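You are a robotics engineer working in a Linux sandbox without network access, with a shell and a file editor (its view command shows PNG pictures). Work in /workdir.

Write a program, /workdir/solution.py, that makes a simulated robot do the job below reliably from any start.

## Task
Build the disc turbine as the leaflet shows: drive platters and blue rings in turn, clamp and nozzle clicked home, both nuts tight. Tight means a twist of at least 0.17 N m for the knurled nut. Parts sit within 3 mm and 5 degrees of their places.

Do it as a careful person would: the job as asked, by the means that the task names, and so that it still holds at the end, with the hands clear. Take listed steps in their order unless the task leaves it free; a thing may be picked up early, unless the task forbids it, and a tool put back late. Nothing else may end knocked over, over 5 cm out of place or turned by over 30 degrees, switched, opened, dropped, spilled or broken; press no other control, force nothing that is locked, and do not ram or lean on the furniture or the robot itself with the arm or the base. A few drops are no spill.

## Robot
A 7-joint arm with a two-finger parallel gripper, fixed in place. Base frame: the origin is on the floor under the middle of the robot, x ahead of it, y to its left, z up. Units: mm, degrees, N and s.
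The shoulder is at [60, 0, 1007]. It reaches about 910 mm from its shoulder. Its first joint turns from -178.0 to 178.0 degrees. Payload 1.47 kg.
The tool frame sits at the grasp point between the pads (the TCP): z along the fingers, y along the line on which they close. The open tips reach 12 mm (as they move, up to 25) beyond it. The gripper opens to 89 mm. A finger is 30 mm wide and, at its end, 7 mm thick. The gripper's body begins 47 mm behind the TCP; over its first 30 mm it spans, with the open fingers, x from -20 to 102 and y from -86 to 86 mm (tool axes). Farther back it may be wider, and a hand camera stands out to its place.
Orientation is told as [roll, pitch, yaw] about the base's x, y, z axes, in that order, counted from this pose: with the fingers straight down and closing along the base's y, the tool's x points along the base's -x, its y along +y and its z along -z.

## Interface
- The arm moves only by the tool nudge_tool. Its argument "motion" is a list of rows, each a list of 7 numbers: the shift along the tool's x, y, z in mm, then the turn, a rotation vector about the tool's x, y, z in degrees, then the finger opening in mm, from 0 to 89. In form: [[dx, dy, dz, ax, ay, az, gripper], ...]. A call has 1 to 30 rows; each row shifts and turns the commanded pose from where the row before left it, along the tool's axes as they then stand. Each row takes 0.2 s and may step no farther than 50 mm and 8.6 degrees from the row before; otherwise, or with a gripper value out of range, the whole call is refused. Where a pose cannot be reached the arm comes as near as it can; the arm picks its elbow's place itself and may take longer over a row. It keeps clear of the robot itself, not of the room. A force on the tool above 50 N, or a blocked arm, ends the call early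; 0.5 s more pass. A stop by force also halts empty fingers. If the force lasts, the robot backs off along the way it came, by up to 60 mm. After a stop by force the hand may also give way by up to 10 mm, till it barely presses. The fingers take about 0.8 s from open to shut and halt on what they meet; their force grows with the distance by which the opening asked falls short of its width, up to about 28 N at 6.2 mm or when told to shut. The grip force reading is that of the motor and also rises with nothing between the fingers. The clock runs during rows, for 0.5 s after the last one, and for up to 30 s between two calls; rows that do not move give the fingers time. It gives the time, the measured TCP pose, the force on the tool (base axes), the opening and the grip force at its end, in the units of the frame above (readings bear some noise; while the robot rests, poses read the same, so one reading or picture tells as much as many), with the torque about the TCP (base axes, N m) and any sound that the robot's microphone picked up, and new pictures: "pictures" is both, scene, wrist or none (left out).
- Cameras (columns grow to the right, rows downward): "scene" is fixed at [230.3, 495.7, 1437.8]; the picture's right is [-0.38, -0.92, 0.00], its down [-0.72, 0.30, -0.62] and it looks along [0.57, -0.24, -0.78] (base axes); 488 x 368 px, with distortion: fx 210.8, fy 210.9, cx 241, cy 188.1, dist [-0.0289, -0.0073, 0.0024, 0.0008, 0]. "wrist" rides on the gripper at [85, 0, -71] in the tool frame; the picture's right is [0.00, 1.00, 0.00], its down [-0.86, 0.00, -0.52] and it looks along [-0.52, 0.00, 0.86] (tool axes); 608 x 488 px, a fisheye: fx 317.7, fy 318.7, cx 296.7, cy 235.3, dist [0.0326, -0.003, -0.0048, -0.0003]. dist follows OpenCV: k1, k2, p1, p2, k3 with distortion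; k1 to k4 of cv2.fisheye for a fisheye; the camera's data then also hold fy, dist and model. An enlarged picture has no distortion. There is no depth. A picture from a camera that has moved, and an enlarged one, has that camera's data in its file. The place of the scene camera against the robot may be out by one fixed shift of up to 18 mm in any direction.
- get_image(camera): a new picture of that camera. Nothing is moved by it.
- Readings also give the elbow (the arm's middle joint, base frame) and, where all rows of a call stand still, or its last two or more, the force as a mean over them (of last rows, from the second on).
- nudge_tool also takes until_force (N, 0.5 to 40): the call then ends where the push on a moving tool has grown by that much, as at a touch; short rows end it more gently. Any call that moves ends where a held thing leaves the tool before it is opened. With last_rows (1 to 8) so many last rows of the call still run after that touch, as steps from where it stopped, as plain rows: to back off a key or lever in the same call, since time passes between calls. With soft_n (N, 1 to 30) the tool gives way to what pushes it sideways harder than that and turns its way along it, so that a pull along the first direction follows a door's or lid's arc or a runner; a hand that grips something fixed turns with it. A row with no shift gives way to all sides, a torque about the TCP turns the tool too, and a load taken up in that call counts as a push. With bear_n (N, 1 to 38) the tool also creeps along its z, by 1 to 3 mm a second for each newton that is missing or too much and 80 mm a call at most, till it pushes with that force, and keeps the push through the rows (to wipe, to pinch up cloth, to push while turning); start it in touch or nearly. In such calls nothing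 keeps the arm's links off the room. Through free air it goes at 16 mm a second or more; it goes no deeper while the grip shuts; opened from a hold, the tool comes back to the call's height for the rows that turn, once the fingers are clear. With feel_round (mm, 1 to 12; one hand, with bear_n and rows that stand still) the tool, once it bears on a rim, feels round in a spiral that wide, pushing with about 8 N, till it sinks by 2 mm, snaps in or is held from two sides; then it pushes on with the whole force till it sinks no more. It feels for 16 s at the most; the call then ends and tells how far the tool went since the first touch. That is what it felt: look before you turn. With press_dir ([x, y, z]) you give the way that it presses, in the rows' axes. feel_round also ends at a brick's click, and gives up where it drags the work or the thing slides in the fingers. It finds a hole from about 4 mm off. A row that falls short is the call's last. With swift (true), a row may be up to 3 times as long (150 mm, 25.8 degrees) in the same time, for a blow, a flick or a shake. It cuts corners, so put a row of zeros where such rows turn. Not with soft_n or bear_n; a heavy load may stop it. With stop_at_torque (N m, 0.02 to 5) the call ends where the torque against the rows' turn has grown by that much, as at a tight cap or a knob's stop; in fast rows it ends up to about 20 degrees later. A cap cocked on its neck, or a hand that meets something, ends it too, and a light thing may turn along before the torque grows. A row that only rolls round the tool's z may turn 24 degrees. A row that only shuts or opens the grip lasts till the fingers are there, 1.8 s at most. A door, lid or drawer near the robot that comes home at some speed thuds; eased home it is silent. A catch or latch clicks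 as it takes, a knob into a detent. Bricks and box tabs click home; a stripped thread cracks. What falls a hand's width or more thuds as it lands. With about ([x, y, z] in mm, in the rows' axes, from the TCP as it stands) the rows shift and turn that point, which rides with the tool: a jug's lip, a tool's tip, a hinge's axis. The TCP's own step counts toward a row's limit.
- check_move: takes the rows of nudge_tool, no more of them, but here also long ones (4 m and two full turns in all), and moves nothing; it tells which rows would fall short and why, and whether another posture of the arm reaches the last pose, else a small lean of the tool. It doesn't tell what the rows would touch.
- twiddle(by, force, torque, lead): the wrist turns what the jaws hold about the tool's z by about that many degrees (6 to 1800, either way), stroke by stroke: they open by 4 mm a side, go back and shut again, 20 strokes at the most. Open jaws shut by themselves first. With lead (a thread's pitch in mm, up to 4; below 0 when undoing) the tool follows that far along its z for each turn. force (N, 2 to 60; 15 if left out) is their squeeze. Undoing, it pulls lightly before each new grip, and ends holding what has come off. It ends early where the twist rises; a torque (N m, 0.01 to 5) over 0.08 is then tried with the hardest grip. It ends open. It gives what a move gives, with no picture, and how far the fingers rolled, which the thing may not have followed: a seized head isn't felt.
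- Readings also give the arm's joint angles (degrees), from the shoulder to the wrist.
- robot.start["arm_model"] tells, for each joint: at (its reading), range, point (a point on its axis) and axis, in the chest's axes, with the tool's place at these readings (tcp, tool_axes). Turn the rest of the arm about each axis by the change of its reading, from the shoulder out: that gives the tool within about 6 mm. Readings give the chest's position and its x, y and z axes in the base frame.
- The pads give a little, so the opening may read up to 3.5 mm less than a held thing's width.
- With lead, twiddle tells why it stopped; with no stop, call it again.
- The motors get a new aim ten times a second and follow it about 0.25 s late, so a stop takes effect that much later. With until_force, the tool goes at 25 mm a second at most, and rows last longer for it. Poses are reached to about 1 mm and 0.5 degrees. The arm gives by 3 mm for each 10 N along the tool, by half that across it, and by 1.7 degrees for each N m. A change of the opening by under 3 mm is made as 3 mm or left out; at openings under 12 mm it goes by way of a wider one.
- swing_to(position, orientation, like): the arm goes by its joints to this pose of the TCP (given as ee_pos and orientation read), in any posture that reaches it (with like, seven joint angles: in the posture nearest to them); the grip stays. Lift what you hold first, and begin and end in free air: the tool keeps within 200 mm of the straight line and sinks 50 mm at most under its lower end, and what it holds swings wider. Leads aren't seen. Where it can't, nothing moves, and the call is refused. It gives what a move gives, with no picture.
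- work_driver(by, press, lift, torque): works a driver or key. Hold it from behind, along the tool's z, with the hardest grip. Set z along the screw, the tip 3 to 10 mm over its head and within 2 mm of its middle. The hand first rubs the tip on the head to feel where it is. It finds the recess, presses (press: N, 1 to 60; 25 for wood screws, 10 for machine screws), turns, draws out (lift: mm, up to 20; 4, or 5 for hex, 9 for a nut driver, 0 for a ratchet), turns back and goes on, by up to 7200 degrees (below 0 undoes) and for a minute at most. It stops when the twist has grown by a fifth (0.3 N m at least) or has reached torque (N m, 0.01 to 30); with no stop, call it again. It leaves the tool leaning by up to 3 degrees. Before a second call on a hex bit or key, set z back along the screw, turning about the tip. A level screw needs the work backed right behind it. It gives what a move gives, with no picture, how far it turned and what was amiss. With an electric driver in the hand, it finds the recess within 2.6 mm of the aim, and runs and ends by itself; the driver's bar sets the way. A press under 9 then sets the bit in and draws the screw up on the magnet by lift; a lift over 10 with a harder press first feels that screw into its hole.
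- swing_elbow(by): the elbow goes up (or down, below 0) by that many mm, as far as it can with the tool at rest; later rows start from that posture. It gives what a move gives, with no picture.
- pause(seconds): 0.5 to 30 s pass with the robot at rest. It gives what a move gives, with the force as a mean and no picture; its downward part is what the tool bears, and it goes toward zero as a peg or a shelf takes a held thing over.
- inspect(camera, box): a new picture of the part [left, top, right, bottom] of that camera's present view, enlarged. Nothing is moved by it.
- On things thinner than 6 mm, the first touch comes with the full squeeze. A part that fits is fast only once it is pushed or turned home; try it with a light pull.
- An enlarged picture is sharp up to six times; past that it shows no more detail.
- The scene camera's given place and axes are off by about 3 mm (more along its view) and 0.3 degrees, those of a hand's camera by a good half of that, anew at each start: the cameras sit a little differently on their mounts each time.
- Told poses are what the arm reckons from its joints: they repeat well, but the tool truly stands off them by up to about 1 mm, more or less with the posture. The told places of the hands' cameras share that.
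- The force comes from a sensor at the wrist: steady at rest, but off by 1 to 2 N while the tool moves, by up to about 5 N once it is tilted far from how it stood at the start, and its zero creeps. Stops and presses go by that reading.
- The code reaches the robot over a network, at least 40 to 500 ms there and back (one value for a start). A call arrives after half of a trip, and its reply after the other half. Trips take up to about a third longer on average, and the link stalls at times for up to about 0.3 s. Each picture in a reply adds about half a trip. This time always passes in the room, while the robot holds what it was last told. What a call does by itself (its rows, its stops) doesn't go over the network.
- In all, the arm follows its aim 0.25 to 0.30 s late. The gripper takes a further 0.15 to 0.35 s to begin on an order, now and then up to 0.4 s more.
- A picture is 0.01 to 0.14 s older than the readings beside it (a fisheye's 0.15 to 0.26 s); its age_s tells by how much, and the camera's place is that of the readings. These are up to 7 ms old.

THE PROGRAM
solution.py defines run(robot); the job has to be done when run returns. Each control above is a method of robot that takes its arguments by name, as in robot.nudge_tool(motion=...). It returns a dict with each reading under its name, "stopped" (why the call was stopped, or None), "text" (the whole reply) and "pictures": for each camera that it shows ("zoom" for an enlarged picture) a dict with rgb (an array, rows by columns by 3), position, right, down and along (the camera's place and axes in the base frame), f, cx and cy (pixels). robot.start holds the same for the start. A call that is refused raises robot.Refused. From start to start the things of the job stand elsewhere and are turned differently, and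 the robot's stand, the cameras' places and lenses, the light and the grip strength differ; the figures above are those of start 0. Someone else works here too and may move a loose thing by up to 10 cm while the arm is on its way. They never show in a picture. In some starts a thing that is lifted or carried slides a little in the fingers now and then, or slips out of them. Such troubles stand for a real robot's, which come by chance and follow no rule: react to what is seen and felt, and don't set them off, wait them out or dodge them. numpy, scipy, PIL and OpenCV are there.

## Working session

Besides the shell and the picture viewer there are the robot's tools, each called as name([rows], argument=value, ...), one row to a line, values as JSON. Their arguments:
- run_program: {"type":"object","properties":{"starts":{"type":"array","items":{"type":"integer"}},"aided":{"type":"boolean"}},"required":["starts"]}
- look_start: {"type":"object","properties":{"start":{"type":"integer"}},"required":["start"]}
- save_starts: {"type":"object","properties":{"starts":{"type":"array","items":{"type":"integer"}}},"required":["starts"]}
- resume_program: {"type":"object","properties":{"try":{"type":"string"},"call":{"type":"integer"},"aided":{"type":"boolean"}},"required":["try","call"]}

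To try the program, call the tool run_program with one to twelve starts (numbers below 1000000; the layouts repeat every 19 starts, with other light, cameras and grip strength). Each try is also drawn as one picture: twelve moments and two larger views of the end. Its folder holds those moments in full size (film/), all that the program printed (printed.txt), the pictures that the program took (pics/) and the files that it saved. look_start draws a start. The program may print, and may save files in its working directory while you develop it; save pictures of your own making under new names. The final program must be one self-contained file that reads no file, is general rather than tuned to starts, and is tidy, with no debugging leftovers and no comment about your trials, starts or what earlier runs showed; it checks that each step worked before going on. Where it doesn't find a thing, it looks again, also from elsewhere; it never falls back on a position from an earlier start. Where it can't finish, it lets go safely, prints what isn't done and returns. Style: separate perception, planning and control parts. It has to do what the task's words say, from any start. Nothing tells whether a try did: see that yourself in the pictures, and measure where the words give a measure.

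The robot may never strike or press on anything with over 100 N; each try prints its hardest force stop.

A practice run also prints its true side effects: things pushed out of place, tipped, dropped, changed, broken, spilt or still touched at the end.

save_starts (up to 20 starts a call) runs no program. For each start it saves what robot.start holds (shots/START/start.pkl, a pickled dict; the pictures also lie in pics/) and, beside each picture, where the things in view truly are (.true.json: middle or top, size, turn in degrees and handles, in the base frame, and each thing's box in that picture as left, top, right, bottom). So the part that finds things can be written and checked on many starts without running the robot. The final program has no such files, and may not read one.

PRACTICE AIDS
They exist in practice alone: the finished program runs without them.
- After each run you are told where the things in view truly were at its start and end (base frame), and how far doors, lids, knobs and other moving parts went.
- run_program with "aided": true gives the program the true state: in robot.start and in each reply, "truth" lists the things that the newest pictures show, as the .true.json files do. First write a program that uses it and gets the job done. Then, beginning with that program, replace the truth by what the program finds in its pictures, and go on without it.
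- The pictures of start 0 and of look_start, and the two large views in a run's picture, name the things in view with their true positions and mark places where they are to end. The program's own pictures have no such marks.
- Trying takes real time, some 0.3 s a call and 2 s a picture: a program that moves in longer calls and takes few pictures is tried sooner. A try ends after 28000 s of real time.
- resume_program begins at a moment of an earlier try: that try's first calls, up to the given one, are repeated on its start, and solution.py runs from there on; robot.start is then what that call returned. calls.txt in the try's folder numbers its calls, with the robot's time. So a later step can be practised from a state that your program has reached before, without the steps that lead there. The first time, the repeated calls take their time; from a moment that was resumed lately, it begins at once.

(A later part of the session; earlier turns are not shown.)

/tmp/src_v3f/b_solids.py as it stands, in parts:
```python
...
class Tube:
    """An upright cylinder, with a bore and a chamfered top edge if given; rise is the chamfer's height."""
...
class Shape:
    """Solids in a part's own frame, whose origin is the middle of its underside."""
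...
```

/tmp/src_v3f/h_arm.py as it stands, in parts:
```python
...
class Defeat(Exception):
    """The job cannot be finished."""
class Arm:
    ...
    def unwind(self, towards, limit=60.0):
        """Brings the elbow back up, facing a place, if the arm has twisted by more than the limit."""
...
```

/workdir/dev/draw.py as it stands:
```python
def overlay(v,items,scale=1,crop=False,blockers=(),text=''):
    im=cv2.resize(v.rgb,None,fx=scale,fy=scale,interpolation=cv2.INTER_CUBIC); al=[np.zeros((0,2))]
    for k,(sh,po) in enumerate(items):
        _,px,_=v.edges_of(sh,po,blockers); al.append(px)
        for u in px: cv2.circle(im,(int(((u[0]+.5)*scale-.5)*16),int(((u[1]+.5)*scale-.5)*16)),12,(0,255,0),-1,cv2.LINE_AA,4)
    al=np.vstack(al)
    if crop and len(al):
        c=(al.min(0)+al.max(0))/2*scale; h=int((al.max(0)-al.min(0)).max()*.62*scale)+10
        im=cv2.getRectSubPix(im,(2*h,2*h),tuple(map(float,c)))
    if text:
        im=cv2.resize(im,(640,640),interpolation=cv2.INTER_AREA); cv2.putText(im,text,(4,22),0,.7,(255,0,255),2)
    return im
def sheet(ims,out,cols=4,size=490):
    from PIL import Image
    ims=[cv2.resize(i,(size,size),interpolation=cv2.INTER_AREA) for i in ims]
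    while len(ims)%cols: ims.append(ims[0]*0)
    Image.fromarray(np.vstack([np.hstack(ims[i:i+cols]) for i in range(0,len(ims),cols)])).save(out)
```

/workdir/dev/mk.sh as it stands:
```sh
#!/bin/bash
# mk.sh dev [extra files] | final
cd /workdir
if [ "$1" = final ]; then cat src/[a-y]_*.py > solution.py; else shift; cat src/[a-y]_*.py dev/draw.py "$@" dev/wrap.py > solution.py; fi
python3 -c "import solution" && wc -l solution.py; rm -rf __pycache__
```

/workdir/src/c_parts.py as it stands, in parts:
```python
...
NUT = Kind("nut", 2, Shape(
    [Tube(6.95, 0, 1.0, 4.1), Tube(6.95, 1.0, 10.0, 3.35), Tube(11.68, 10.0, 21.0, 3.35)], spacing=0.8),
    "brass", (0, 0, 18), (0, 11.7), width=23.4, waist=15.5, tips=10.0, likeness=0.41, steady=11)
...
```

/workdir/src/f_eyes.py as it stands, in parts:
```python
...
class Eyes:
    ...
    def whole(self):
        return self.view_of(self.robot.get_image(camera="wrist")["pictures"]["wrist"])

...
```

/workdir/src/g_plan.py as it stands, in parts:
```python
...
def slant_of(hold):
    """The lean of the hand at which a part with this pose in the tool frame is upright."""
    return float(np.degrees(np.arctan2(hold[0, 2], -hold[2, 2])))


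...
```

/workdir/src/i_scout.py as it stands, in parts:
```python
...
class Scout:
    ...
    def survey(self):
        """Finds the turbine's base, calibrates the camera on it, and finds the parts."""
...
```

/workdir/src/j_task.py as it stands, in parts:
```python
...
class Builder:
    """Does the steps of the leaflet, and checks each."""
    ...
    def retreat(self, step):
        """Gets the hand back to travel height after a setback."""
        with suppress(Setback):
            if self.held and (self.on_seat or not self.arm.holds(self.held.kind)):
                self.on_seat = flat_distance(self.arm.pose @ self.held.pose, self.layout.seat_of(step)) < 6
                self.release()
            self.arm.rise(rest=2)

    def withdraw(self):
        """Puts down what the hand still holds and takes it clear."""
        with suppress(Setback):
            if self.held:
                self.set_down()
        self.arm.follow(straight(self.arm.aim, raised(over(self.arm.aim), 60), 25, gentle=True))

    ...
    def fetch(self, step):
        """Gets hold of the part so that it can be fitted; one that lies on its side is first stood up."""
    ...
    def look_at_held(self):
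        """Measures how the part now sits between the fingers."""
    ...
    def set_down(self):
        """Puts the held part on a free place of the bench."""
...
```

run_program(starts=[304,312,313,314,315,316,317,318,319,320])

```text
start 304: the program ran to its end; ended at 843 s after 337 calls; force stops 0; side effects: none; picture: runs/027_start304/film.png
truly, at the start (base frame, mm): turbine base middle [422.0, 277.0, 779.0], turned 137.0 degrees; rotor hub middle [302.0, 236.0, 759.0], turned 17.0 degrees; drive platter middle [211.0, 396.0, 762.0], turned -42.0 degrees; spacer ring middle [472.0, 88.0, 760.0], turned -43.0 degrees; drive platter middle [308.0, 366.0, 762.0], turned -42.0 degrees; spacer ring middle [511.0, 131.0, 760.0], turned -43.0 degrees; drive platter middle [269.0, 459.0, 762.0], turned -42.0 degrees; spacer ring middle [550.0, 173.0, 760.0], turned -43.0 degrees; drive platter middle [366.0, 429.0, 762.0], turned -42.0 degrees; spacer ring middle [590.0, 216.0, 760.0], turned -43.0 degrees; drive platter middle [327.0, 523.0, 762.0], turned -42.0 degrees; turbine casing middle [564.0, 10.0, 762.0], turned 130.0 degrees; turbine cover middle [693.0, 190.0, 751.0], turned -138.0 degrees; platter clamp middle [160.0, 325.0, 745.0], turned 163.0 degrees; air nozzle middle [613.0, 315.0, 756.0], turned 18.0 degrees; knurled nut middle [415.0, 157.0, 750.0], turned 125.0 degrees
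truly, at the end (base frame, mm): turbine base middle [422.0, 277.0, 779.0], turned 137.0 degrees; drive platter middle [423.0, 277.0, 764.0], turned -74.0 degrees; drive platter middle [422.0, 278.0, 769.0], turned -45.0 degrees; drive platter middle [423.0, 277.0, 775.0], turned -75.0 degrees; drive platter middle [423.0, 277.0, 780.0], turned -55.0 degrees; drive platter middle [422.0, 277.0, 786.0], turned -76.0 degrees; turbine casing middle [428.0, 284.0, 777.0], turned 137.0 degrees; turbine cover middle [422.0, 278.0, 811.0], turned -43.0 degrees; platter clamp middle [422.0, 277.0, 793.0], turned 130.0 degrees; air nozzle middle [456.0, 314.0, 807.0], turned 17.0 degrees; knurled nut middle [460.0, 241.0, 816.0], turned 106.0 degrees; knurled nut middle [384.0, 312.0, 816.0], turned -73.0 degrees; platter holder middle [303.0, 428.0, 753.0], turned -42.0 degrees; ring holder middle [546.0, 169.0, 751.0], turned -43.0 degrees; leaflet middle [670.0, 505.0, 873.0], turned -41.0 degrees; red rag middle [80.0, 590.0, 761.0], its own corners [[-7.0, 615.0, 744.0], [34.0, 539.0, 741.0], [163.0, 600.0, 741.0], [10.0, 626.0, 741.0]], 23% lying open
.3] F=[-1.3, -0.3, -0.4] T=[0.04, -0.19, -0.01] w=35.1 g=0.0 J=[45, 3, -1, 129, 0, 48, -104] mean force: [-1.18, -0.23, -0.3]
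#336 r2 inspect
     fit nut score 0.69 at [383.92 312.02 806.02] yaw 137.3 tilt 0.5 change [-0.8   0.21 -6.42  0.22  0.4   0.  ]
   error [-0.88  0.25  0.58] 0.5
The turbine is built.
#337 r1 nudge_tool {'motion': 5} t=842.8 p=[383.6, 312.3, 939.9] o=[-0.1, -0.2, -31.3] F=[-1.0, -0.2, -0.7] T=[0.02, -0.14, -0.01] w=35.1 g=0.0 J=[45, -2, -1, 124, 0, 58, -104] 
                                                                                                                                                                                                                                                                                                                                                                                                                                                                                                                                                                                                                                                                                                                                                                                                                                                                                                                                                                                                                                                                                                                                                                                                                                                                                                                                                                                                                                                                                                                                                                                                                                                                                                                                                                                                                                                                                                                                                                                                                                                                       real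 1796 calls 338

start 312: the program ran to its end; ended at 861 s after 339 calls; force stops 0; side effects: none; picture: runs/027_start312/film.png
truly, at the start (base frame, mm): turbine base middle [531.0, -138.0, 779.0], turned -83.0 degrees; rotor hub middle [276.0, -117.0, 759.0], turned -56.0 degrees; drive platter middle [366.0, 110.0, 762.0], turned -85.0 degrees; spacer ring middle [360.0, -272.0, 760.0], turned -90.0 degrees; drive platter middle [417.0, 22.0, 762.0], turned -85.0 degrees; spacer ring middle [418.0, -272.0, 760.0], turned -90.0 degrees; drive platter middle [451.0, 118.0, 762.0], turned -85.0 degrees; spacer ring middle [476.0, -273.0, 760.0], turned -90.0 degrees; drive platter middle [502.0, 30.0, 762.0], turned -85.0 degrees; spacer ring middle [534.0, -273.0, 760.0], turned -90.0 degrees; drive platter middle [537.0, 126.0, 762.0], turned -85.0 degrees; turbine casing middle [425.0, -379.0, 762.0], turned 172.0 degrees; turbine cover middle [589.0, -405.0, 751.0], turned -31.0 degrees; platter clamp middle [323.0, -209.0, 745.0], turned 71.0 degrees; air nozzle middle [385.0, -76.0, 756.0], turned 38.0 degrees; knurled nut middle [341.0, -110.0, 750.0], turned -133.0 degrees
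truly, at the end (base frame, mm): turbine base middle [530.0, -138.0, 779.0], turned -83.0 degrees; drive platter middle [530.0, -138.0, 764.0], turned -178.0 degrees; drive platter middle [530.0, -139.0, 769.0], turned -78.0 degrees; drive platter middle [530.0, -139.0, 775.0], turned -77.0 degrees; drive platter middle [530.0, -138.0, 780.0], turned -77.0 degrees; drive platter middle [529.0, -139.0, 786.0], turned -118.0 degrees; turbine casing middle [521.0, -139.0, 777.0], turned -83.0 degrees; turbine cover middle [530.0, -138.0, 811.0], turned -83.0 degrees; air nozzle middle [480.0, -144.0, 807.0], turned 35.0 degrees; knurled nut middle [536.0, -190.0, 816.0], turned -140.0 degrees; knurled nut middle [523.0, -87.0, 816.0], turned 1.0 degrees; platter holder middle [455.0, 72.0, 753.0], turned -85.0 degrees; ring holder middle [470.0, -273.0, 751.0], turned -90.0 degrees; leaflet middle [786.0, -200.0, 873.0], turned -89.0 degrees
-0.1, -78.2] F=[0.0, 0.3, 0.5] T=[-0.04, 0.0, -0.01] w=35.3 g=0.1 J=[-18, 6, 7, 124, -1, 49, -112] mean force: [-0.4, 0.37, 0.72]
#338 r2 inspect
     fit nut score 0.68 at [523.   -85.36 805.95] yaw 97.0 tilt 0.7 change [-1.14  0.78 -6.69  0.61  0.42  0.  ]
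   error [-1.21  0.89  0.31] 0.7
The turbine is built.
#339 r1 nudge_tool {'motion': 5} t=860.7 p=[523.6, -86.1, 939.7] o=[0.1, -0.1, -78.2] F=[-0.4, 0.4, 0.5] T=[-0.05, -0.06, -0.01] w=35.3 g=0.1 J=[-18, 2, 7, 119, 0, 59, -112] 
                                                                                                                                                                                                                                                                                                                                                                                                                                                                                                                                                                                                                                                                                                                                                                                                                                                                                                                                                                                                                                                                                                                                                                                                                                                                                                                                                                                                                                                                                                                                                                                                                                                                                                                                                                                                                                                                                                                                                                                                                                                                       real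 1876 calls 340

start 313: the program ran to its end; ended at 763 s after 335 calls; force stops 0; side effects: none; picture: runs/027_start313/film.png
truly, at the start (base frame, mm): turbine base middle [346.0, 337.0, 779.0], turned 148.0 degrees; rotor hub middle [406.0, 522.0, 759.0], turned 43.0 degrees; drive platter middle [105.0, 445.0, 762.0], turned -47.0 degrees; spacer ring middle [392.0, 153.0, 760.0], turned -45.0 degrees; drive platter middle [199.0, 407.0, 762.0], turned -47.0 degrees; spacer ring middle [433.0, 194.0, 760.0], turned -45.0 degrees; drive platter middle [168.0, 504.0, 762.0], turned -47.0 degrees; spacer ring middle [474.0, 234.0, 760.0], turned -45.0 degrees; drive platter middle [262.0, 466.0, 762.0], turned -47.0 degrees; spacer ring middle [515.0, 275.0, 760.0], turned -45.0 degrees; drive platter middle [231.0, 562.0, 762.0], turned -47.0 degrees; turbine casing middle [509.0, 81.0, 762.0], turned 77.0 degrees; turbine cover middle [703.0, 286.0, 751.0], turned 111.0 degrees; platter clamp middle [316.0, 178.0, 745.0], turned 117.0 degrees; air nozzle middle [437.0, 443.0, 756.0], turned 44.0 degrees; knurled nut middle [513.0, 375.0, 750.0], turned 65.0 degrees
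truly, at the end (base frame, mm): turbine base middle [346.0, 336.0, 779.0], turned 148.0 degrees; drive platter middle [346.0, 336.0, 769.0], turned -69.0 degrees; drive platter middle [346.0, 337.0, 764.0], turned -129.0 degrees; drive platter middle [346.0, 336.0, 780.0], turned -79.0 degrees; drive platter middle [346.0, 337.0, 775.0], turned -59.0 degrees; drive platter middle [346.0, 336.0, 786.0], turned -69.0 degrees; turbine casing middle [352.0, 345.0, 777.0], turned 148.0 degrees; turbine cover middle [347.0, 336.0, 811.0], turned 148.0 degrees; air nozzle middle [374.0, 379.0, 807.0], turned 27.0 degrees; knurled nut middle [302.0, 364.0, 816.0], turned 61.0 degrees; knurled nut middle [390.0, 308.0, 816.0], turned 98.0 degrees; platter holder middle [199.0, 470.0, 753.0], turned -47.0 degrees; ring holder middle [470.0, 230.0, 751.0], turned -45.0 degrees; leaflet middle [592.0, 623.0, 873.0], turned -40.0 degrees
1, -16.7] F=[-0.6, 0.1, -0.6] T=[-0.01, -0.09, 0.0] w=34.8 g=0.1 J=[14, 0, 43, 132, 0, 47, -107] mean force: [-0.62, -0.03, -0.5]
#334 r2 inspect
     fit nut score 0.67 at [302.09 364.46 806.94] yaw 147.6 tilt 0.6 change [-0.82 -0.18 -5.69  0.45  0.36  0.  ]
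   error [-0.89 -0.09  1.31] 0.6
The turbine is built.
#335 r2 nudge_tool {'motion': 5} t=762.8 p=[301.8, 363.8, 940.5] o=[0.4, 0.1, -16.7] F=[-0.5, 0.0, -0.8] T=[0.0, -0.05, -0.01] w=34.8 g=0.0 J=[14, -6, 41, 127, 5, 58, -111] 
                                                                                                                                                                                                                                                                                                                                                                                                                                                                                                                                                                                                                                                                                                                                                                                                                                                                                                                                                                                                                                                                                                                                                                                                                                                                                                                                                                                                                                                                                                                                                                                                                                                                                                                                                                                                                                                                                                                                                                                                                                                                       real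 1693 calls 336

start 314: the program ran to its end; ended at 1073 s after 399 calls; force stops 0; side effects: none; picture: runs/027_start314/film.png
truly, at the start (base frame, mm): turbine base middle [429.0, 245.0, 779.0], turned -53.0 degrees; rotor hub middle [621.0, 330.0, 759.0], turned 143.0 degrees; drive platter middle [167.0, 347.0, 762.0], turned -41.0 degrees; spacer ring middle [463.0, 84.0, 760.0], turned -45.0 degrees; drive platter middle [264.0, 320.0, 762.0], turned -41.0 degrees; spacer ring middle [504.0, 125.0, 760.0], turned -45.0 degrees; drive platter middle [223.0, 412.0, 762.0], turned -41.0 degrees; spacer ring middle [545.0, 166.0, 760.0], turned -45.0 degrees; drive platter middle [321.0, 385.0, 762.0], turned -41.0 degrees; spacer ring middle [586.0, 207.0, 760.0], turned -45.0 degrees; drive platter middle [279.0, 477.0, 762.0], turned -41.0 degrees; turbine casing middle [574.0, -5.0, 762.0], turned -142.0 degrees; turbine cover middle [684.0, 144.0, 751.0], turned 25.0 degrees; platter clamp middle [289.0, 209.0, 745.0], turned 27.0 degrees; air nozzle middle [399.0, 114.0, 756.0], turned -90.0 degrees; knurled nut middle [384.0, 588.0, 750.0], turned -36.0 degrees
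truly, at the end (base frame, mm): turbine base middle [429.0, 245.0, 779.0], turned -53.0 degrees; drive platter middle [430.0, 245.0, 764.0], turned -150.0 degrees; drive platter middle [430.0, 245.0, 769.0], turned -44.0 degrees; drive platter middle [429.0, 246.0, 775.0], turned -54.0 degrees; drive platter middle [429.0, 246.0, 780.0], turned -64.0 degrees; drive platter middle [430.0, 246.0, 786.0], turned -73.0 degrees; turbine casing middle [436.0, 250.0, 777.0], turned 127.0 degrees; turbine cover middle [430.0, 245.0, 811.0], turned 127.0 degrees; platter clamp middle [429.0, 245.0, 793.0], turned 17.0 degrees; air nozzle middle [469.0, 275.0, 807.0], turned -54.0 degrees; knurled nut middle [398.0, 286.0, 816.0], turned -121.0 degrees; knurled nut middle [461.0, 203.0, 816.0], turned 18.0 degrees; platter holder middle [258.0, 382.0, 753.0], turned -41.0 degrees; ring holder middle [541.0, 162.0, 751.0], turned -45.0 degrees; leaflet middle [701.0, 507.0, 873.0], turned -44.0 degrees
, -0.1, -50.3] F=[-0.2, -0.1, 0.5] T=[0.04, -0.01, 0.0] w=34.8 g=0.1 J=[43, 2, -2, 130, 0, 48, -89] mean force: [-0.16, -0.18, 0.5]
#398 r2 inspect
     fit nut score 0.70 at [396.48 287.08 806.53] yaw 127.1 tilt 0.7 change [-1.01  0.65 -6.11  0.2   0.65 -0.  ]
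   error [-1.13  0.69  0.89] 0.7
The turbine is built.
#399 r2 nudge_tool {'motion': 5} t=1072.7 p=[397.9, 285.8, 940.3] o=[0.0, -0.1, -50.3] F=[0.0, -0.1, 0.3] T=[0.04, 0.02, 0.0] w=35.2 g=0.0 J=[42, -3, -2, 125, 0, 58, -89] 
                                                                                                                                                                                                                                                                                                                                                                                                                                                                                                                                                                                                                                                                                                                                                                                                                                                                                                                                                                                                                                                                                                                                                                                                                                                                                                                                                                                                                                                                                                                                                                                                                                                                                                                                                                                                                                                                                                                                                                                                                                                                       real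 2244 calls 400

start 315: the program ran to its end; ended at 890 s after 379 calls; force stops 0; side effects: none; picture: runs/027_start315/film.png
truly, at the start (base frame, mm): turbine base middle [506.0, 239.0, 779.0], turned -50.0 degrees; rotor hub middle [190.0, 287.0, 759.0], turned -56.0 degrees; drive platter middle [237.0, 364.0, 762.0], turned -49.0 degrees; spacer ring middle [499.0, 49.0, 760.0], turned -45.0 degrees; drive platter middle [330.0, 324.0, 762.0], turned -49.0 degrees; spacer ring middle [540.0, 90.0, 760.0], turned -45.0 degrees; drive platter middle [302.0, 421.0, 762.0], turned -49.0 degrees; spacer ring middle [581.0, 131.0, 760.0], turned -45.0 degrees; drive platter middle [395.0, 381.0, 762.0], turned -49.0 degrees; spacer ring middle [622.0, 172.0, 760.0], turned -45.0 degrees; drive platter middle [366.0, 478.0, 762.0], turned -49.0 degrees; turbine casing middle [558.0, -67.0, 762.0], turned 100.0 degrees; turbine cover middle [747.0, 136.0, 751.0], turned 161.0 degrees; platter clamp middle [641.0, 6.0, 745.0], turned 49.0 degrees; air nozzle middle [391.0, 211.0, 756.0], turned 93.0 degrees; knurled nut middle [657.0, 296.0, 750.0], turned 113.0 degrees
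truly, at the end (base frame, mm): turbine base middle [506.0, 239.0, 779.0], turned -50.0 degrees; drive platter middle [507.0, 240.0, 764.0], turned -60.0 degrees; drive platter middle [507.0, 239.0, 769.0], turned -46.0 degrees; drive platter middle [506.0, 240.0, 775.0], turned -88.0 degrees; drive platter middle [506.0, 239.0, 780.0], turned -70.0 degrees; drive platter middle [506.0, 239.0, 786.0], turned -79.0 degrees; turbine casing middle [514.0, 245.0, 777.0], turned 130.0 degrees; turbine cover middle [506.0, 239.0, 811.0], turned 130.0 degrees; platter clamp middle [506.0, 239.0, 793.0], turned 72.0 degrees; air nozzle middle [545.0, 272.0, 807.0], turned 130.0 degrees; knurled nut middle [473.0, 279.0, 816.0], turned 89.0 degrees; knurled nut middle [540.0, 199.0, 816.0], turned -107.0 degrees; platter holder middle [332.0, 387.0, 753.0], turned -49.0 degrees; ring holder middle [576.0, 127.0, 751.0], turned -45.0 degrees; leaflet middle [672.0, 489.0, 873.0], turned -44.0 degrees
8.1] F=[-0.1, -0.6, -0.2] T=[0.09, -0.06, -0.03] w=34.9 g=0.0 J=[1, 14, 34, 118, -10, 51, -121] mean force: [-0.18, -0.59, -0.05]
#378 r2 inspect
     fit nut score 0.69 at [472.39 279.01 806.27] yaw 129.9 tilt 0.3 change [-1.11 -0.03 -6.36 -0.21  0.27 -0.  ]
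   error [-1.16 -0.06  0.64] 0.3
The turbine is built.
#379 r2 nudge_tool {'motion': 5} t=889.7 p=[474.2, 277.7, 939.7] o=[0.0, 0.0, -18.1] F=[-0.1, -0.4, 0.1] T=[0.07, -0.06, -0.04] w=34.9 g=0.2 J=[0, 8, 35, 113, -6, 60, -124] 
                                                                                                                                                                                                                                                                                                                                                                                                                                                                                                                                                                                                                                                                                                                                                                                                                                                                                                                                                                                                                                                                                                                                                                                                                                                                                                                                                                                                                                                                                                                                                                                                                                                                                                                                                                                                                                                                                                                                                                                                                                                                       real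 1885 calls 380

start 316: the program ran to its end; ended at 913 s after 340 calls; force stops 0; side effects: none; picture: runs/027_start316/film.png
truly, at the start (base frame, mm): turbine base middle [460.0, 361.0, 779.0], turned -45.0 degrees; rotor hub middle [506.0, 521.0, 759.0], turned -131.0 degrees; drive platter middle [202.0, 437.0, 762.0], turned -38.0 degrees; spacer ring middle [461.0, 152.0, 760.0], turned -47.0 degrees; drive platter middle [301.0, 415.0, 762.0], turned -38.0 degrees; spacer ring middle [504.0, 191.0, 760.0], turned -47.0 degrees; drive platter middle [254.0, 505.0, 762.0], turned -38.0 degrees; spacer ring middle [546.0, 231.0, 760.0], turned -47.0 degrees; drive platter middle [353.0, 484.0, 762.0], turned -38.0 degrees; spacer ring middle [589.0, 270.0, 760.0], turned -47.0 degrees; drive platter middle [306.0, 574.0, 762.0], turned -38.0 degrees; turbine casing middle [600.0, 118.0, 762.0], turned -122.0 degrees; turbine cover middle [712.0, 224.0, 751.0], turned -79.0 degrees; platter clamp middle [162.0, 367.0, 745.0], turned -54.0 degrees; knurled nut middle [564.0, 489.0, 750.0], turned 173.0 degrees; platter holder middle [290.0, 477.0, 753.0], turned -38.0 degrees
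truly, at the end (base frame, mm): turbine base middle [460.0, 361.0, 779.0], turned -45.0 degrees; drive platter middle [460.0, 361.0, 764.0], turned -54.0 degrees; drive platter middle [461.0, 361.0, 769.0], turned -43.0 degrees; drive platter middle [461.0, 361.0, 775.0], turned -43.0 degrees; drive platter middle [460.0, 361.0, 780.0], turned -43.0 degrees; drive platter middle [460.0, 361.0, 786.0], turned -63.0 degrees; turbine casing middle [454.0, 354.0, 777.0], turned -45.0 degrees; turbine cover middle [461.0, 361.0, 811.0], turned -45.0 degrees; platter clamp middle [460.0, 361.0, 793.0], turned -139.0 degrees; air nozzle middle [424.0, 325.0, 807.0], turned -165.0 degrees; knurled nut middle [423.0, 397.0, 816.0], turned -27.0 degrees; knurled nut middle [497.0, 324.0, 816.0], turned 113.0 degrees; platter holder middle [290.0, 477.0, 753.0], turned -38.0 degrees; ring holder middle [542.0, 227.0, 751.0], turned -47.0 degrees; leaflet middle [650.0, 629.0, 873.0], turned -40.0 degrees
16.6] F=[-0.4, 0.8, 0.3] T=[-0.1, -0.05, 0.02] w=35.1 g=0.1 J=[14, 22, 38, 108, -16, 55, -105] mean force: [-0.36, 0.75, 0.25]
#339 r2 inspect
     fit nut score 0.68 at [423.44 397.72 805.93] yaw 134.8 tilt 0.2 change [-0.41  0.18 -6.9   0.02  0.24  0.  ]
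   error [-0.45  0.19  0.1 ] 0.2
The turbine is built.
#340 r1 nudge_tool {'motion': 5} t=912.7 p=[422.7, 397.1, 939.7] o=[0.2, 0.2, -16.6] F=[-0.3, 1.0, -0.2] T=[-0.15, -0.04, 0.01] w=35.1 g=0.1 J=[12, 18, 39, 104, -12, 63, -107] 
                                                                                                                                                                                                                                                                                                                                                                                                                                                                                                                                                                                                                                                                                                                                                                                                                                                                                                                                                                                                                                                                                                                                                                                                                                                                                                                                                                                                                                                                                                                                                                                                                                                                                                                                                                                                                                                                                                                                                                                                                                                                       real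 2075 calls 341

start 317: the program ran to its end; ended at 871 s after 372 calls; force stops 0; side effects: none; picture: runs/027_start317/film.png
truly, at the start (base frame, mm): turbine base middle [529.0, 261.0, 779.0], turned 145.0 degrees; rotor hub middle [264.0, 235.0, 759.0], turned -85.0 degrees; drive platter middle [296.0, 379.0, 762.0], turned -41.0 degrees; spacer ring middle [524.0, 70.0, 760.0], turned -47.0 degrees; drive platter middle [394.0, 351.0, 762.0], turned -41.0 degrees; spacer ring middle [566.0, 109.0, 760.0], turned -47.0 degrees; drive platter middle [353.0, 444.0, 762.0], turned -41.0 degrees; spacer ring middle [609.0, 149.0, 760.0], turned -47.0 degrees; drive platter middle [451.0, 416.0, 762.0], turned -41.0 degrees; spacer ring middle [651.0, 188.0, 760.0], turned -47.0 degrees; drive platter middle [410.0, 509.0, 762.0], turned -41.0 degrees; turbine casing middle [624.0, -19.0, 762.0], turned -132.0 degrees; turbine cover middle [797.0, 145.0, 751.0], turned -49.0 degrees; platter clamp middle [387.0, 200.0, 745.0], turned -162.0 degrees; air nozzle middle [747.0, 291.0, 756.0], turned -159.0 degrees; knurled nut middle [684.0, 365.0, 750.0], turned 92.0 degrees
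truly, at the end (base frame, mm): turbine base middle [527.0, 260.0, 779.0], turned 144.0 degrees; drive platter middle [527.0, 260.0, 764.0], turned -37.0 degrees; drive platter middle [527.0, 261.0, 769.0], turned -88.0 degrees; drive platter middle [528.0, 261.0, 775.0], turned -68.0 degrees; drive platter middle [527.0, 260.0, 780.0], turned -57.0 degrees; drive platter middle [527.0, 260.0, 786.0], turned -77.0 degrees; turbine casing middle [533.0, 267.0, 777.0], turned 144.0 degrees; turbine cover middle [528.0, 260.0, 811.0], turned -36.0 degrees; air nozzle middle [557.0, 301.0, 807.0], turned 145.0 degrees; knurled nut middle [485.0, 290.0, 816.0], turned 64.0 degrees; knurled nut middle [569.0, 229.0, 816.0], turned 23.0 degrees; platter holder middle [388.0, 414.0, 753.0], turned -41.0 degrees; ring holder middle [604.0, 145.0, 751.0], turned -47.0 degrees; leaflet middle [753.0, 535.0, 873.0], turned -42.0 degrees
.0, -42.9] F=[0.1, 0.6, -0.2] T=[-0.08, 0.02, -0.03] w=34.9 g=0.1 J=[5, 16, 32, 114, -11, 53, -95] mean force: [0.08, 0.38, -0.3]
#371 r2 inspect
     fit nut score 0.74 at [484.94 290.81 806.29] yaw 144.0 tilt 1.2 change [-0.76 -0.03 -6.55  0.98 -0.61  0.01]
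   error [-0.65  0.15  0.46] 1.2
The turbine is built.
#372 r1 nudge_tool {'motion': 5} t=871.3 p=[484.5, 290.9, 940.7] o=[-0.1, 0.0, -42.9] F=[0.4, 0.3, -0.6] T=[-0.04, 0.05, -0.01] w=34.9 g=0.0 J=[4, 12, 33, 109, -7, 61, -98] 
                                                                                                                                                                                                                                                                                                                                                                                                                                                                                                                                                                                                                                                                                                                                                                                                                                                                                                                                                                                                                                                                                                                                                                                                                                                                                                                                                                                                                                                                                                                                                                                                                                                                                                                                                                                                                                                                                                                                                                                                                                                                       real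 1840 calls 373

start 318: the program ran to its end; ended at 807 s after 320 calls; force stops 0; side effects: none; picture: runs/027_start318/film.png
truly, at the start (base frame, mm): turbine base middle [472.0, 348.0, 779.0], turned -43.0 degrees; rotor hub middle [297.0, 225.0, 759.0], turned -159.0 degrees; drive platter middle [223.0, 445.0, 762.0], turned -35.0 degrees; spacer ring middle [428.0, 119.0, 760.0], turned -45.0 degrees; drive platter middle [323.0, 427.0, 762.0], turned -35.0 degrees; spacer ring middle [469.0, 161.0, 760.0], turned -45.0 degrees; drive platter middle [273.0, 515.0, 762.0], turned -35.0 degrees; spacer ring middle [510.0, 202.0, 760.0], turned -45.0 degrees; drive platter middle [373.0, 498.0, 762.0], turned -35.0 degrees; spacer ring middle [551.0, 243.0, 760.0], turned -45.0 degrees; drive platter middle [322.0, 586.0, 762.0], turned -35.0 degrees; turbine casing middle [535.0, 49.0, 762.0], turned -47.0 degrees; turbine cover middle [639.0, 151.0, 751.0], turned 110.0 degrees; platter clamp middle [344.0, 181.0, 745.0], turned 135.0 degrees; air nozzle middle [320.0, 292.0, 756.0], turned -153.0 degrees; knurled nut middle [518.0, 453.0, 750.0], turned 93.0 degrees
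truly, at the end (base frame, mm): turbine base middle [472.0, 348.0, 779.0], turned -43.0 degrees; drive platter middle [472.0, 348.0, 764.0], turned -48.0 degrees; drive platter middle [473.0, 348.0, 769.0], turned -38.0 degrees; drive platter middle [472.0, 349.0, 775.0], turned -38.0 degrees; drive platter middle [472.0, 348.0, 780.0], turned -48.0 degrees; drive platter middle [472.0, 348.0, 786.0], turned -68.0 degrees; turbine casing middle [466.0, 341.0, 777.0], turned -43.0 degrees; turbine cover middle [472.0, 348.0, 811.0], turned 137.0 degrees; platter clamp middle [472.0, 348.0, 793.0], turned 143.0 degrees; air nozzle middle [437.0, 310.0, 807.0], turned -163.0 degrees; knurled nut middle [434.0, 384.0, 816.0], turned 46.0 degrees; knurled nut middle [510.0, 313.0, 816.0], turned 67.0 degrees; platter holder middle [310.0, 489.0, 753.0], turned -35.0 degrees; leaflet middle [639.0, 534.0, 873.0], turned -43.0 degrees; ring holder middle [506.0, 197.0, 751.0], turned -45.0 degrees
0, -32.6] F=[0.4, -0.2, -0.5] T=[0.05, 0.05, 0.0] w=34.8 g=0.0 J=[28, 19, 19, 109, -8, 54, -97] mean force: [0.32, -0.35, -0.23]
#319 r2 inspect
     fit nut score 0.70 at [433.88 384.52 805.85] yaw 136.6 tilt 1.0 change [-0.82 -0.07 -6.59  1.01 -0.13  0.01]
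   error [-0.8   0.11  0.41] 1.0
The turbine is built.
#320 r1 nudge_tool {'motion': 5} t=806.5 p=[436.8, 382.3, 940.2] o=[-0.1, 0.0, -32.6] F=[0.6, -0.2, -0.4] T=[0.05, 0.08, -0.01] w=34.8 g=0.0 J=[27, 15, 20, 104, -6, 63, -98] 
                                                                                                                                                                                                                                                                                                                                                                                                                                                                                                                                                                                                                                                                                                                                                                                                                                                                                                                                                                                                                                                                                                                                                                                                                                                                                                                                                                                                                                                                                                                                                                                                                                                                                                                                                                                                                                                                                                                                                                                                                                                                       real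 1844 calls 321

start 319: the program ran to its end; ended at 897 s after 329 calls; force stops 0; side effects: none; picture: runs/027_start319/film.png
truly, at the start (base frame, mm): turbine base middle [620.0, 188.0, 779.0], turned -74.0 degrees; rotor hub middle [508.0, 154.0, 759.0], turned 0.0 degrees; drive platter middle [498.0, 428.0, 762.0], turned -91.0 degrees; spacer ring middle [437.0, 32.0, 760.0], turned -90.0 degrees; drive platter middle [540.0, 336.0, 762.0], turned -91.0 degrees; spacer ring middle [495.0, 32.0, 760.0], turned -90.0 degrees; drive platter middle [584.0, 428.0, 762.0], turned -91.0 degrees; spacer ring middle [553.0, 32.0, 760.0], turned -90.0 degrees; drive platter middle [626.0, 335.0, 762.0], turned -91.0 degrees; spacer ring middle [611.0, 32.0, 760.0], turned -90.0 degrees; drive platter middle [670.0, 427.0, 762.0], turned -91.0 degrees; turbine casing middle [456.0, -95.0, 762.0], turned 146.0 degrees; turbine cover middle [708.0, -107.0, 751.0], turned -104.0 degrees; platter clamp middle [748.0, 18.0, 745.0], turned 169.0 degrees; air nozzle middle [498.0, 232.0, 756.0], turned 133.0 degrees; knurled nut middle [434.0, 171.0, 750.0], turned 163.0 degrees
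truly, at the end (base frame, mm): turbine base middle [620.0, 188.0, 779.0], turned -74.0 degrees; drive platter middle [620.0, 187.0, 769.0], turned 177.0 degrees; drive platter middle [620.0, 188.0, 764.0], turned 179.0 degrees; drive platter middle [621.0, 187.0, 780.0], turned -125.0 degrees; drive platter middle [620.0, 187.0, 775.0], turned -103.0 degrees; drive platter middle [620.0, 187.0, 786.0], turned -95.0 degrees; turbine casing middle [610.0, 185.0, 777.0], turned -74.0 degrees; turbine cover middle [620.0, 188.0, 811.0], turned -74.0 degrees; platter clamp middle [620.0, 188.0, 793.0], turned -175.0 degrees; air nozzle middle [570.0, 174.0, 807.0], turned 106.0 degrees; knurled nut middle [606.0, 238.0, 816.0], turned 146.0 degrees; knurled nut middle [635.0, 138.0, 816.0], turned 147.0 degrees; platter holder middle [583.0, 382.0, 753.0], turned -91.0 degrees; ring holder middle [547.0, 32.0, 751.0], turned -90.0 degrees; leaflet middle [909.0, 217.0, 873.0], turned -91.0 degrees
4, -52.0] F=[0.5, -0.6, 0.1] T=[0.06, 0.06, -0.03] w=34.8 g=0.1 J=[33, 29, -12, 93, 6, 59, -108] mean force: [0.39, -0.6, 0.14]
#328 r2 inspect
     fit nut score 0.71 at [605.07 238.43 807.08] yaw 106.0 tilt 0.8 change [-0.83  0.59 -5.66  0.59  0.54  0.  ]
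   error [-0.93  0.7   1.34] 0.8
The turbine is built.
#329 r2 nudge_tool {'motion': 5} t=896.5 p=[605.0, 237.9, 939.4] o=[-0.1, -0.3, -52.0] F=[0.4, -0.5, -0.1] T=[0.04, 0.06, -0.02] w=34.8 g=0.0 J=[33, 26, -11, 88, 5, 67, -107] 
                                                                                                                                                                                                                                                                                                                                                                                                                                                                                                                                                                                                                                                                                                                                                                                                                                                                                                                                                                                                                                                                                                                                                                                                                                                                                                                                                                                                                                                                                                                                                                                                                                                                                                                                                                                                                                                                                                                                                                                                                                                                       real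 2132 calls 330

start 320: the program ran to its end; ended at 807 s after 336 calls; force stops 0; side effects: none; picture: runs/027_start320/film.png
truly, at the start (base frame, mm): turbine base middle [417.0, 197.0, 779.0], turned 52.0 degrees; rotor hub middle [457.0, 519.0, 759.0], turned -96.0 degrees; drive platter middle [194.0, 328.0, 762.0], turned -45.0 degrees; spacer ring middle [497.0, 119.0, 760.0], turned -50.0 degrees; drive platter middle [290.0, 293.0, 762.0], turned -45.0 degrees; spacer ring middle [542.0, 156.0, 760.0], turned -50.0 degrees; drive platter middle [255.0, 388.0, 762.0], turned -45.0 degrees; spacer ring middle [586.0, 192.0, 760.0], turned -50.0 degrees; drive platter middle [351.0, 353.0, 762.0], turned -45.0 degrees; spacer ring middle [631.0, 229.0, 760.0], turned -50.0 degrees; drive platter middle [316.0, 449.0, 762.0], turned -45.0 degrees; turbine casing middle [576.0, 9.0, 762.0], turned 37.0 degrees; turbine cover middle [718.0, 78.0, 751.0], turned -37.0 degrees; platter clamp middle [617.0, 332.0, 745.0], turned -123.0 degrees; air nozzle middle [561.0, 406.0, 756.0], turned -134.0 degrees; knurled nut middle [501.0, 398.0, 750.0], turned -62.0 degrees
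truly, at the end (base frame, mm): turbine base middle [418.0, 197.0, 779.0], turned 52.0 degrees; rotor hub middle [418.0, 197.0, 778.0], turned -109.0 degrees; turbine casing middle [426.0, 191.0, 777.0], turned 52.0 degrees; turbine cover middle [418.0, 197.0, 811.0], turned 52.0 degrees; platter clamp middle [418.0, 197.0, 793.0], turned -131.0 degrees; air nozzle middle [458.0, 165.0, 807.0], turned -129.0 degrees; knurled nut middle [385.0, 156.0, 816.0], turned -135.0 degrees; knurled nut middle [450.0, 237.0, 816.0], turned 14.0 degrees; ring holder middle [582.0, 189.0, 751.0], turned -50.0 degrees; platter holder middle [288.0, 356.0, 753.0], turned -45.0 degrees; leaflet middle [698.0, 505.0, 873.0], turned -41.0 degrees
35.5] F=[-0.5, -0.3, -0.3] T=[0.03, -0.07, -0.01] w=35.3 g=0.1 J=[7, 4, 25, 127, -3, 49, -111] mean force: [-0.56, -0.27, -0.13]
#335 r2 inspect
     fit nut score 0.74 at [449.65 237.09 805.59] yaw 52.1 tilt 0.3 change [ 0.41 -0.7  -7.05 -0.15  0.25  0.  ]
   error [ 0.37 -0.73 -0.05] 0.3
The turbine is built.
#336 r2 nudge_tool {'motion': 5} t=807.3 p=[449.3, 237.6, 940.5] o=[-0.2, -0.3, -35.5] F=[-0.1, -0.1, -0.1] T=[0.0, -0.03, -0.01] w=35.3 g=0.1 J=[7, -1, 25, 122, 0, 58, -113] 
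                                                                                                                                                                                                                                                                                                                                                                                                                                                                                                                                                                                                                                                                                                                                                                                                                                                                                                                                                                                                                                                                                                                                                                                                                                                                                                                                                                                                                                                                                                                                                                                                                                                                                                                                                                                                                                                                                                                                                                                                                                                                       real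 1809 calls 337
```

```bash
cd /workdir; python3 dev/audit.py 027; for d in runs/027_*; do echo $d $(grep -c snap $d/printed.txt) $(grep -o "heard: .*" $d/printed.txt | cut -c1-40 | tr '\n' ';'); grep -E "^[a-z]+( [0-9])?: " $d/printed.txt; done
```

```text
hub tries {1: 7, 2: 2} pick -1.9..0.8 first -0.4..32 xy 0.18..0.87 z -0.2..0.33 tilt 0..0.3 | min s1 0.77 s2 0.72 held 0.73 base 0.74 seat 0.78 ['304 stopped in row 9: the held thi']
platter tries {1: 44, 4: 1, 2: 3, 7: 1} pick -1.6..1.4 first -0.7..26 xy 0.082..1.1 z -0.43..0.89 tilt 0..0.3 | min s1 0.79 s2 0.72 held 0.72 base 0.59 seat 0.76 ['315 it is not on its seat']
ring tries {1: 35, 2: 4} pick -1.6..1.5 first -0.2..23 xy 0.14..1 z -0.69..0.69 tilt 0..0.6 | min s1 0.81 s2 0.69 held 0.71 base 0.59 seat 0.82 ['317 stopped in row 10: the held th']
clamp tries {2: 8, 6: 1, 4: 1} pick -0.7..0.6 first 1.1..4.5 xy 0.092..0.82 z 1.1..2.1 tilt 0.1..0.3 | min s1 0.89 s2 0.88 held 0.76 base 0.76 seat 0.91 []
casing tries {1: 9} pick -1.7..0.9 first -0.6..0.2 xy 0.2..1 z -0.69..-0.08 tilt 0..0.3 | min s1 0.47 s2 0.44 held 0.36 base 0.61 seat 0.46 ['314 stopped in row 8: the held thi']
nozzle tries {1: 9, 2: 1} pick -1.3..0.8 first 5.2..11 xy 0.45..1.1 z -0.74..0.02 tilt 0.6..1.1 | min s1 0.66 s2 0.60 held 0.50 base 0.54 seat 0.61 []
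cover tries {1: 10} pick -1.7..0.5 first -1..0 xy 0.17..1 z -0.88..0.01 tilt 0..0.2 | min s1 0.72 s2 0.72 held 0.67 base 0.55 seat 0.69 []
nut tries {1: 16, 2: 3} pick -1.9..0.6 first 5.4..12 xy 0.3..1.9 z -0.34..7.1 tilt 0.1..1 | min s1 0.63 s2 0.71 held 0.74 base 0.42 seat 0.67 ['314 stopped in row 10: the held th']
runs/027_start304 2 heard: snap;heard: snap;
hub: stopped in row 9: the held thing left the tool; the commanded pose is now the measured one
runs/027_start312 2 heard: snap;heard: snap;
runs/027_start313 2 heard: snap;heard: snap;
runs/027_start314 2 heard: snap;heard: snap;
casing: stopped in row 8: the held thing left the tool; the commanded pose is now the measured one
nut 2: stopped in row 10: the held thing left the tool; the commanded pose is now the measured one
runs/027_start315 2 heard: snap;heard: snap;
platter 2: it is not on its seat
runs/027_start316 2 heard: snap;heard: snap;
runs/027_start317 2 heard: snap;heard: snap;
ring 1: stopped in row 10: the held thing left the tool; the commanded pose is now the measured one
runs/027_start318 2 heard: snap;heard: snap;
runs/027_start319 2 heard: snap;heard: snap;
runs/027_start320 2 heard: snap;heard: snap;
```

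```bash
cd /workdir && for d in runs/027_*; do echo $d; grep "stop_at_torque': 0\.[23]" $d/printed.txt | sed 's/p=.*F=/F=/; s/J=\[[^]]*\]//' | cut -c1-260; done
```

```text
runs/027_start304
#299 r34 nudge_tool {'motion': 30, 'stop_at_torque': 0.28} t=723.8 F=[-0.3, 0.1, -0.4] T=[0.1, -0.25, -0.01] w=22.9 g=21.3  stopped in row 11: the torque grew by the amount asked; the commanded pose is now the measured one
#333 r42 nudge_tool {'motion': 30, 'stop_at_torque': 0.29} t=837.4 F=[-0.7, -1.0, -0.2] T=[0.02, -0.16, -0.05] w=22.9 g=20.8  stopped in row 19: the torque grew by the amount asked; the commanded pose is now the measured one
runs/027_start312
#297 r45 nudge_tool {'motion': 30, 'stop_at_torque': 0.28} t=717.4 F=[0.1, 1.1, 0.7] T=[-0.06, -0.07, -0.04] w=22.8 g=27.7  stopped in row 16: the torque grew by the amount asked; the commanded pose is now the measured one
#329 r59 nudge_tool {'motion': 30, 'stop_at_torque': 0.28} t=829.9 F=[-0.6, 0.2, 0.8] T=[-0.07, -0.08, 0.27] w=22.8 g=28.1  
#335 r27 nudge_tool {'motion': 30, 'stop_at_torque': 0.27} t=855.0 F=[-1.2, 0.6, 0.8] T=[-0.05, -0.09, -0.02] w=22.8 g=28.0  stopped in row 16: the torque grew by the amount asked; the commanded pose is now the measured one
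runs/027_start313
#294 r52 nudge_tool {'motion': 30, 'stop_at_torque': 0.28} t=649.5 F=[-0.7, 0.6, -0.6] T=[0.02, -0.08, -0.07] w=22.9 g=27.8  stopped in row 25: the torque grew by the amount asked; the commanded pose is now the measured one
#331 r47 nudge_tool {'motion': 29, 'stop_at_torque': 0.28} t=758.0 F=[-0.6, 1.4, -0.5] T=[0.03, -0.05, -0.08] w=22.9 g=28.0  stopped in row 19: the torque grew by the amount asked; the commanded pose is now the measured one
runs/027_start314
#314 r38 nudge_tool {'motion': 30, 'stop_at_torque': 0.28} t=823.7 F=[-0.3, -1.2, 0.3] T=[-0.03, 0.06, -0.02] w=22.9 g=26.0  stopped in row 10: the torque grew by the amount asked; the commanded pose is now the measured one
#395 r49 nudge_tool {'motion': 30, 'stop_at_torque': 0.28} t=1066.7 F=[-0.7, 0.1, 0.5] T=[0.08, -0.01, -0.05] w=22.9 g=25.7  stopped in row 25: the torque grew by the amount asked; the commanded pose is now the measured one
runs/027_start315
#341 r39 nudge_tool {'motion': 30, 'stop_at_torque': 0.3} t=776.5 F=[0.4, -0.5, 0.0] T=[0.09, -0.02, -0.08] w=22.7 g=25.6  stopped in row 13: the torque grew by the amount asked; the commanded pose is now the measured one
#375 r29 nudge_tool {'motion': 30, 'stop_at_torque': 0.3} t=884.4 F=[0.2, -0.2, 0.3] T=[0.1, -0.06, -0.18] w=22.7 g=25.9  stopped in row 12: the torque grew by the amount asked; the commanded pose is now the measured one
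runs/027_start316
#288 r51 nudge_tool {'motion': 30, 'stop_at_torque': 0.28} t=725.7 F=[-2.9, -0.5, 1.1] T=[-0.13, -0.06, 0.23] w=22.8 g=28.0  
#292 r27 nudge_tool {'motion': 30, 'stop_at_torque': 0.27} t=738.7 F=[-0.3, 1.1, 0.4] T=[-0.08, -0.04, 0.01] w=22.8 g=28.1  stopped in row 17: the torque grew by the amount asked; the commanded pose is now the measured one
#312 r37 nudge_tool {'motion': 30, 'stop_at_torque': 0.28} t=797.5 F=[-0.4, 1.2, 0.3] T=[-0.16, -0.05, 0.03] w=22.8 g=27.8  
#328 r50 nudge_tool {'motion': 30, 'stop_at_torque': 0.28} t=872.1 F=[-0.5, 1.0, 0.5] T=[-0.13, -0.03, 0.22] w=22.8 g=28.2  
#332 r43 nudge_tool {'motion': 30, 'stop_at_torque': 0.27} t=888.8 F=[-0.4, 0.8, 0.3] T=[-0.1, -0.06, 0.12] w=22.8 g=27.6  
#336 r31 nudge_tool {'motion': 30, 'stop_at_torque': 0.26} t=906.9 F=[-0.8, 1.7, 0.1] T=[-0.16, -0.04, 0.03] w=22.8 g=27.9  stopped in row 19: the torque grew by the amount asked; the commanded pose is now the measured one
runs/027_start317
#328 r48 nudge_tool {'motion': 30, 'stop_at_torque': 0.31} t=738.1 F=[-0.1, -0.4, -0.7] T=[-0.02, 0.04, -0.07] w=22.8 g=28.1  stopped in row 23: the torque grew by the amount asked; the commanded pose is now the measured one
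#368 r49 nudge_tool {'motion': 30, 'stop_at_torque': 0.3} t=866.2 F=[-0.4, -0.1, -0.4] T=[-0.01, 0.02, -0.12] w=22.8 g=27.4  stopped in row 21: the torque grew by the amount asked; the commanded pose is now the measured one
runs/027_start318
#284 r43 nudge_tool {'motion': 30, 'stop_at_torque': 0.28} t=688.3 F=[0.2, 1.3, 1.1] T=[0.02, 0.11, -0.09] w=22.8 g=25.0  stopped in row 15: the torque grew by the amount asked; the commanded pose is now the measured one
#316 r54 nudge_tool {'motion': 30, 'stop_at_torque': 0.28} t=801.0 F=[0.1, -0.9, -0.3] T=[0.01, 0.06, -0.1] w=22.8 g=25.0  stopped in row 24: the torque grew by the amount asked; the commanded pose is now the measured one
runs/027_start319
#291 r57 nudge_tool {'motion': 30, 'stop_at_torque': 0.29} t=773.0 F=[0.4, -0.2, 0.2] T=[0.0, 0.14, -0.12] w=22.8 g=28.0  stopped in row 26: the torque grew by the amount asked; the commanded pose is now the measured one
#325 r54 nudge_tool {'motion': 30, 'stop_at_torque': 0.32} t=890.2 F=[0.4, -0.3, 0.3] T=[0.09, 0.09, -0.09] w=22.8 g=28.0  stopped in row 17: the torque grew by the amount asked; the commanded pose is now the measured one
runs/027_start320
#283 r26 nudge_tool {'motion': 30, 'stop_at_torque': 0.28} t=635.5 F=[-0.6, -0.1, 0.0] T=[0.13, -0.12, -0.03] w=22.9 g=27.8  stopped in row 11: the torque grew by the amount asked; the commanded pose is now the measured one
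#328 r58 nudge_tool {'motion': 30, 'stop_at_torque': 0.32} t=788.1 F=[0.4, 0.2, -0.1] T=[0.07, -0.04, 0.19] w=23.2 g=28.1  
#332 r25 nudge_tool {'motion': 30, 'stop_at_torque': 0.29} t=802.4 F=[-1.0, -1.4, 0.3] T=[0.07, -0.1, 0.02] w=22.9 g=27.4  stopped in row 15: the torque grew by the amount asked; the commanded pose is now the measured one
```

```bash
cd /workdir && cp -r src /tmp/src_v3g && cat > dev/e11.py <<'EOF'


_full = run
def run(robot):
    global ARCS
    import os
    s = int(os.environ.get('S9') or os.getcwd().split('start')[-1]); rng = np.random.default_rng(s)
    ARCS = ARCS[:2]
    b = Builder(robot); a = b.arm; pl = b.planner
    b.scout.survey()
    st = {q.name: q for q in b.steps}
    def get(step, place):
        b.on_seat, b.last_place, pl.failed = False, place, []
        for n in range(6):
            try:
                a.unwind(b.layout.base.pose); b.fetch(step); b.look_at_held()
                print(f'got: {step.name} slant {slant_of(b.held.pose):.0f}'); return
            except Setback as e:
                print(f'{step.name}: {e}'); b.retreat(step)
        raise Defeat('not fetched')
    step = st[('nut 1', 'clamp')[s % 2]]; k = step.kind; h = k.shape.height
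    flipped = replace(k, shape=Shape([Tube(t.radius, h - t.high, h - t.low, t.bore) for t in k.shape.solids], spacing=k.shape.spacing),
                      waist=h - k.waist, tips=1.0, steady=30 if k is NUT else 45)
    try:
        get(step, None); b.set_down()
        print('== flip'); get(replace(step, kind=flipped), b.last_place); b.set_down()
        print('== back'); get(step, b.last_place); b.set_down(); b.eyes.whole()
    except Defeat as e: print('defeat:', e); b.withdraw()
EOF
dev/mk.sh dev dev/e11.py && S9=1 python3 dev/smoke.py 016_start47 1 2>&1 | grep -v "^#" | cut -c1-150 | tail -30
```

```text
2172 solution.py
   lower [ 0.   0.  32.6]
   lower [ 0.  0. -0.]
clamp: the fingers did not close on it
   stray clamp near [319. 173. 775.] score 0.10 mid [315.91 170.85 772.75] tilt 120 0s
   stray clamp near [316. 178. 745.] score 0.80 mid [316.  178.  779.5] tilt 0 0s
   grasps 2784 cost 1.8 lean 0 side 225 3.7s
   lower [ 0.   0.  17.7]
   lower [0. 0. 0.]
clamp: the fingers did not close on it
   stray clamp near [316. 178. 780.] score 0.80 mid [320.5 178.  775. ] tilt 90 0s
   grasps 760 cost 36.8 lean 33 side 213 1.1s
drag: [324. 173. 816.] [ 10. -39.   0.]
   lower [ 0.  -0.1 -4. ]
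   stray clamp near [327. 155. 775.] score 0.80 mid [330.26 152.39 777.25] tilt 60 0s
   grasps 190 cost 17.7 lean 45 side 71 0.3s
   lower [-0.  0. 36.]
   lower [-0.  0. -0.]
clamp: the fingers did not close on it
   stray clamp near [331. 152. 778.] score 0.80 mid [329.42 147.76 775.  ] tilt 90 0s
   grasps 760 cost 32.4 lean 61 side 131 1.1s
   lower [-0.1 -0.  35.6]
   lower [-0.1 -0.   0. ]
clamp: the fingers did not close on it
   stray clamp near [329. 147. 775.] score 0.80 mid [329.22 147.3  779.5 ] tilt 0 0s
   grasps 2784 cost 1.5 lean 0 side 68 3.6s
   lower [-0.   0.  17.7]
   lower [-0.  0.  0.]
clamp: the fingers did not close on it
defeat: not fetched
                                                                                                                                                      
```

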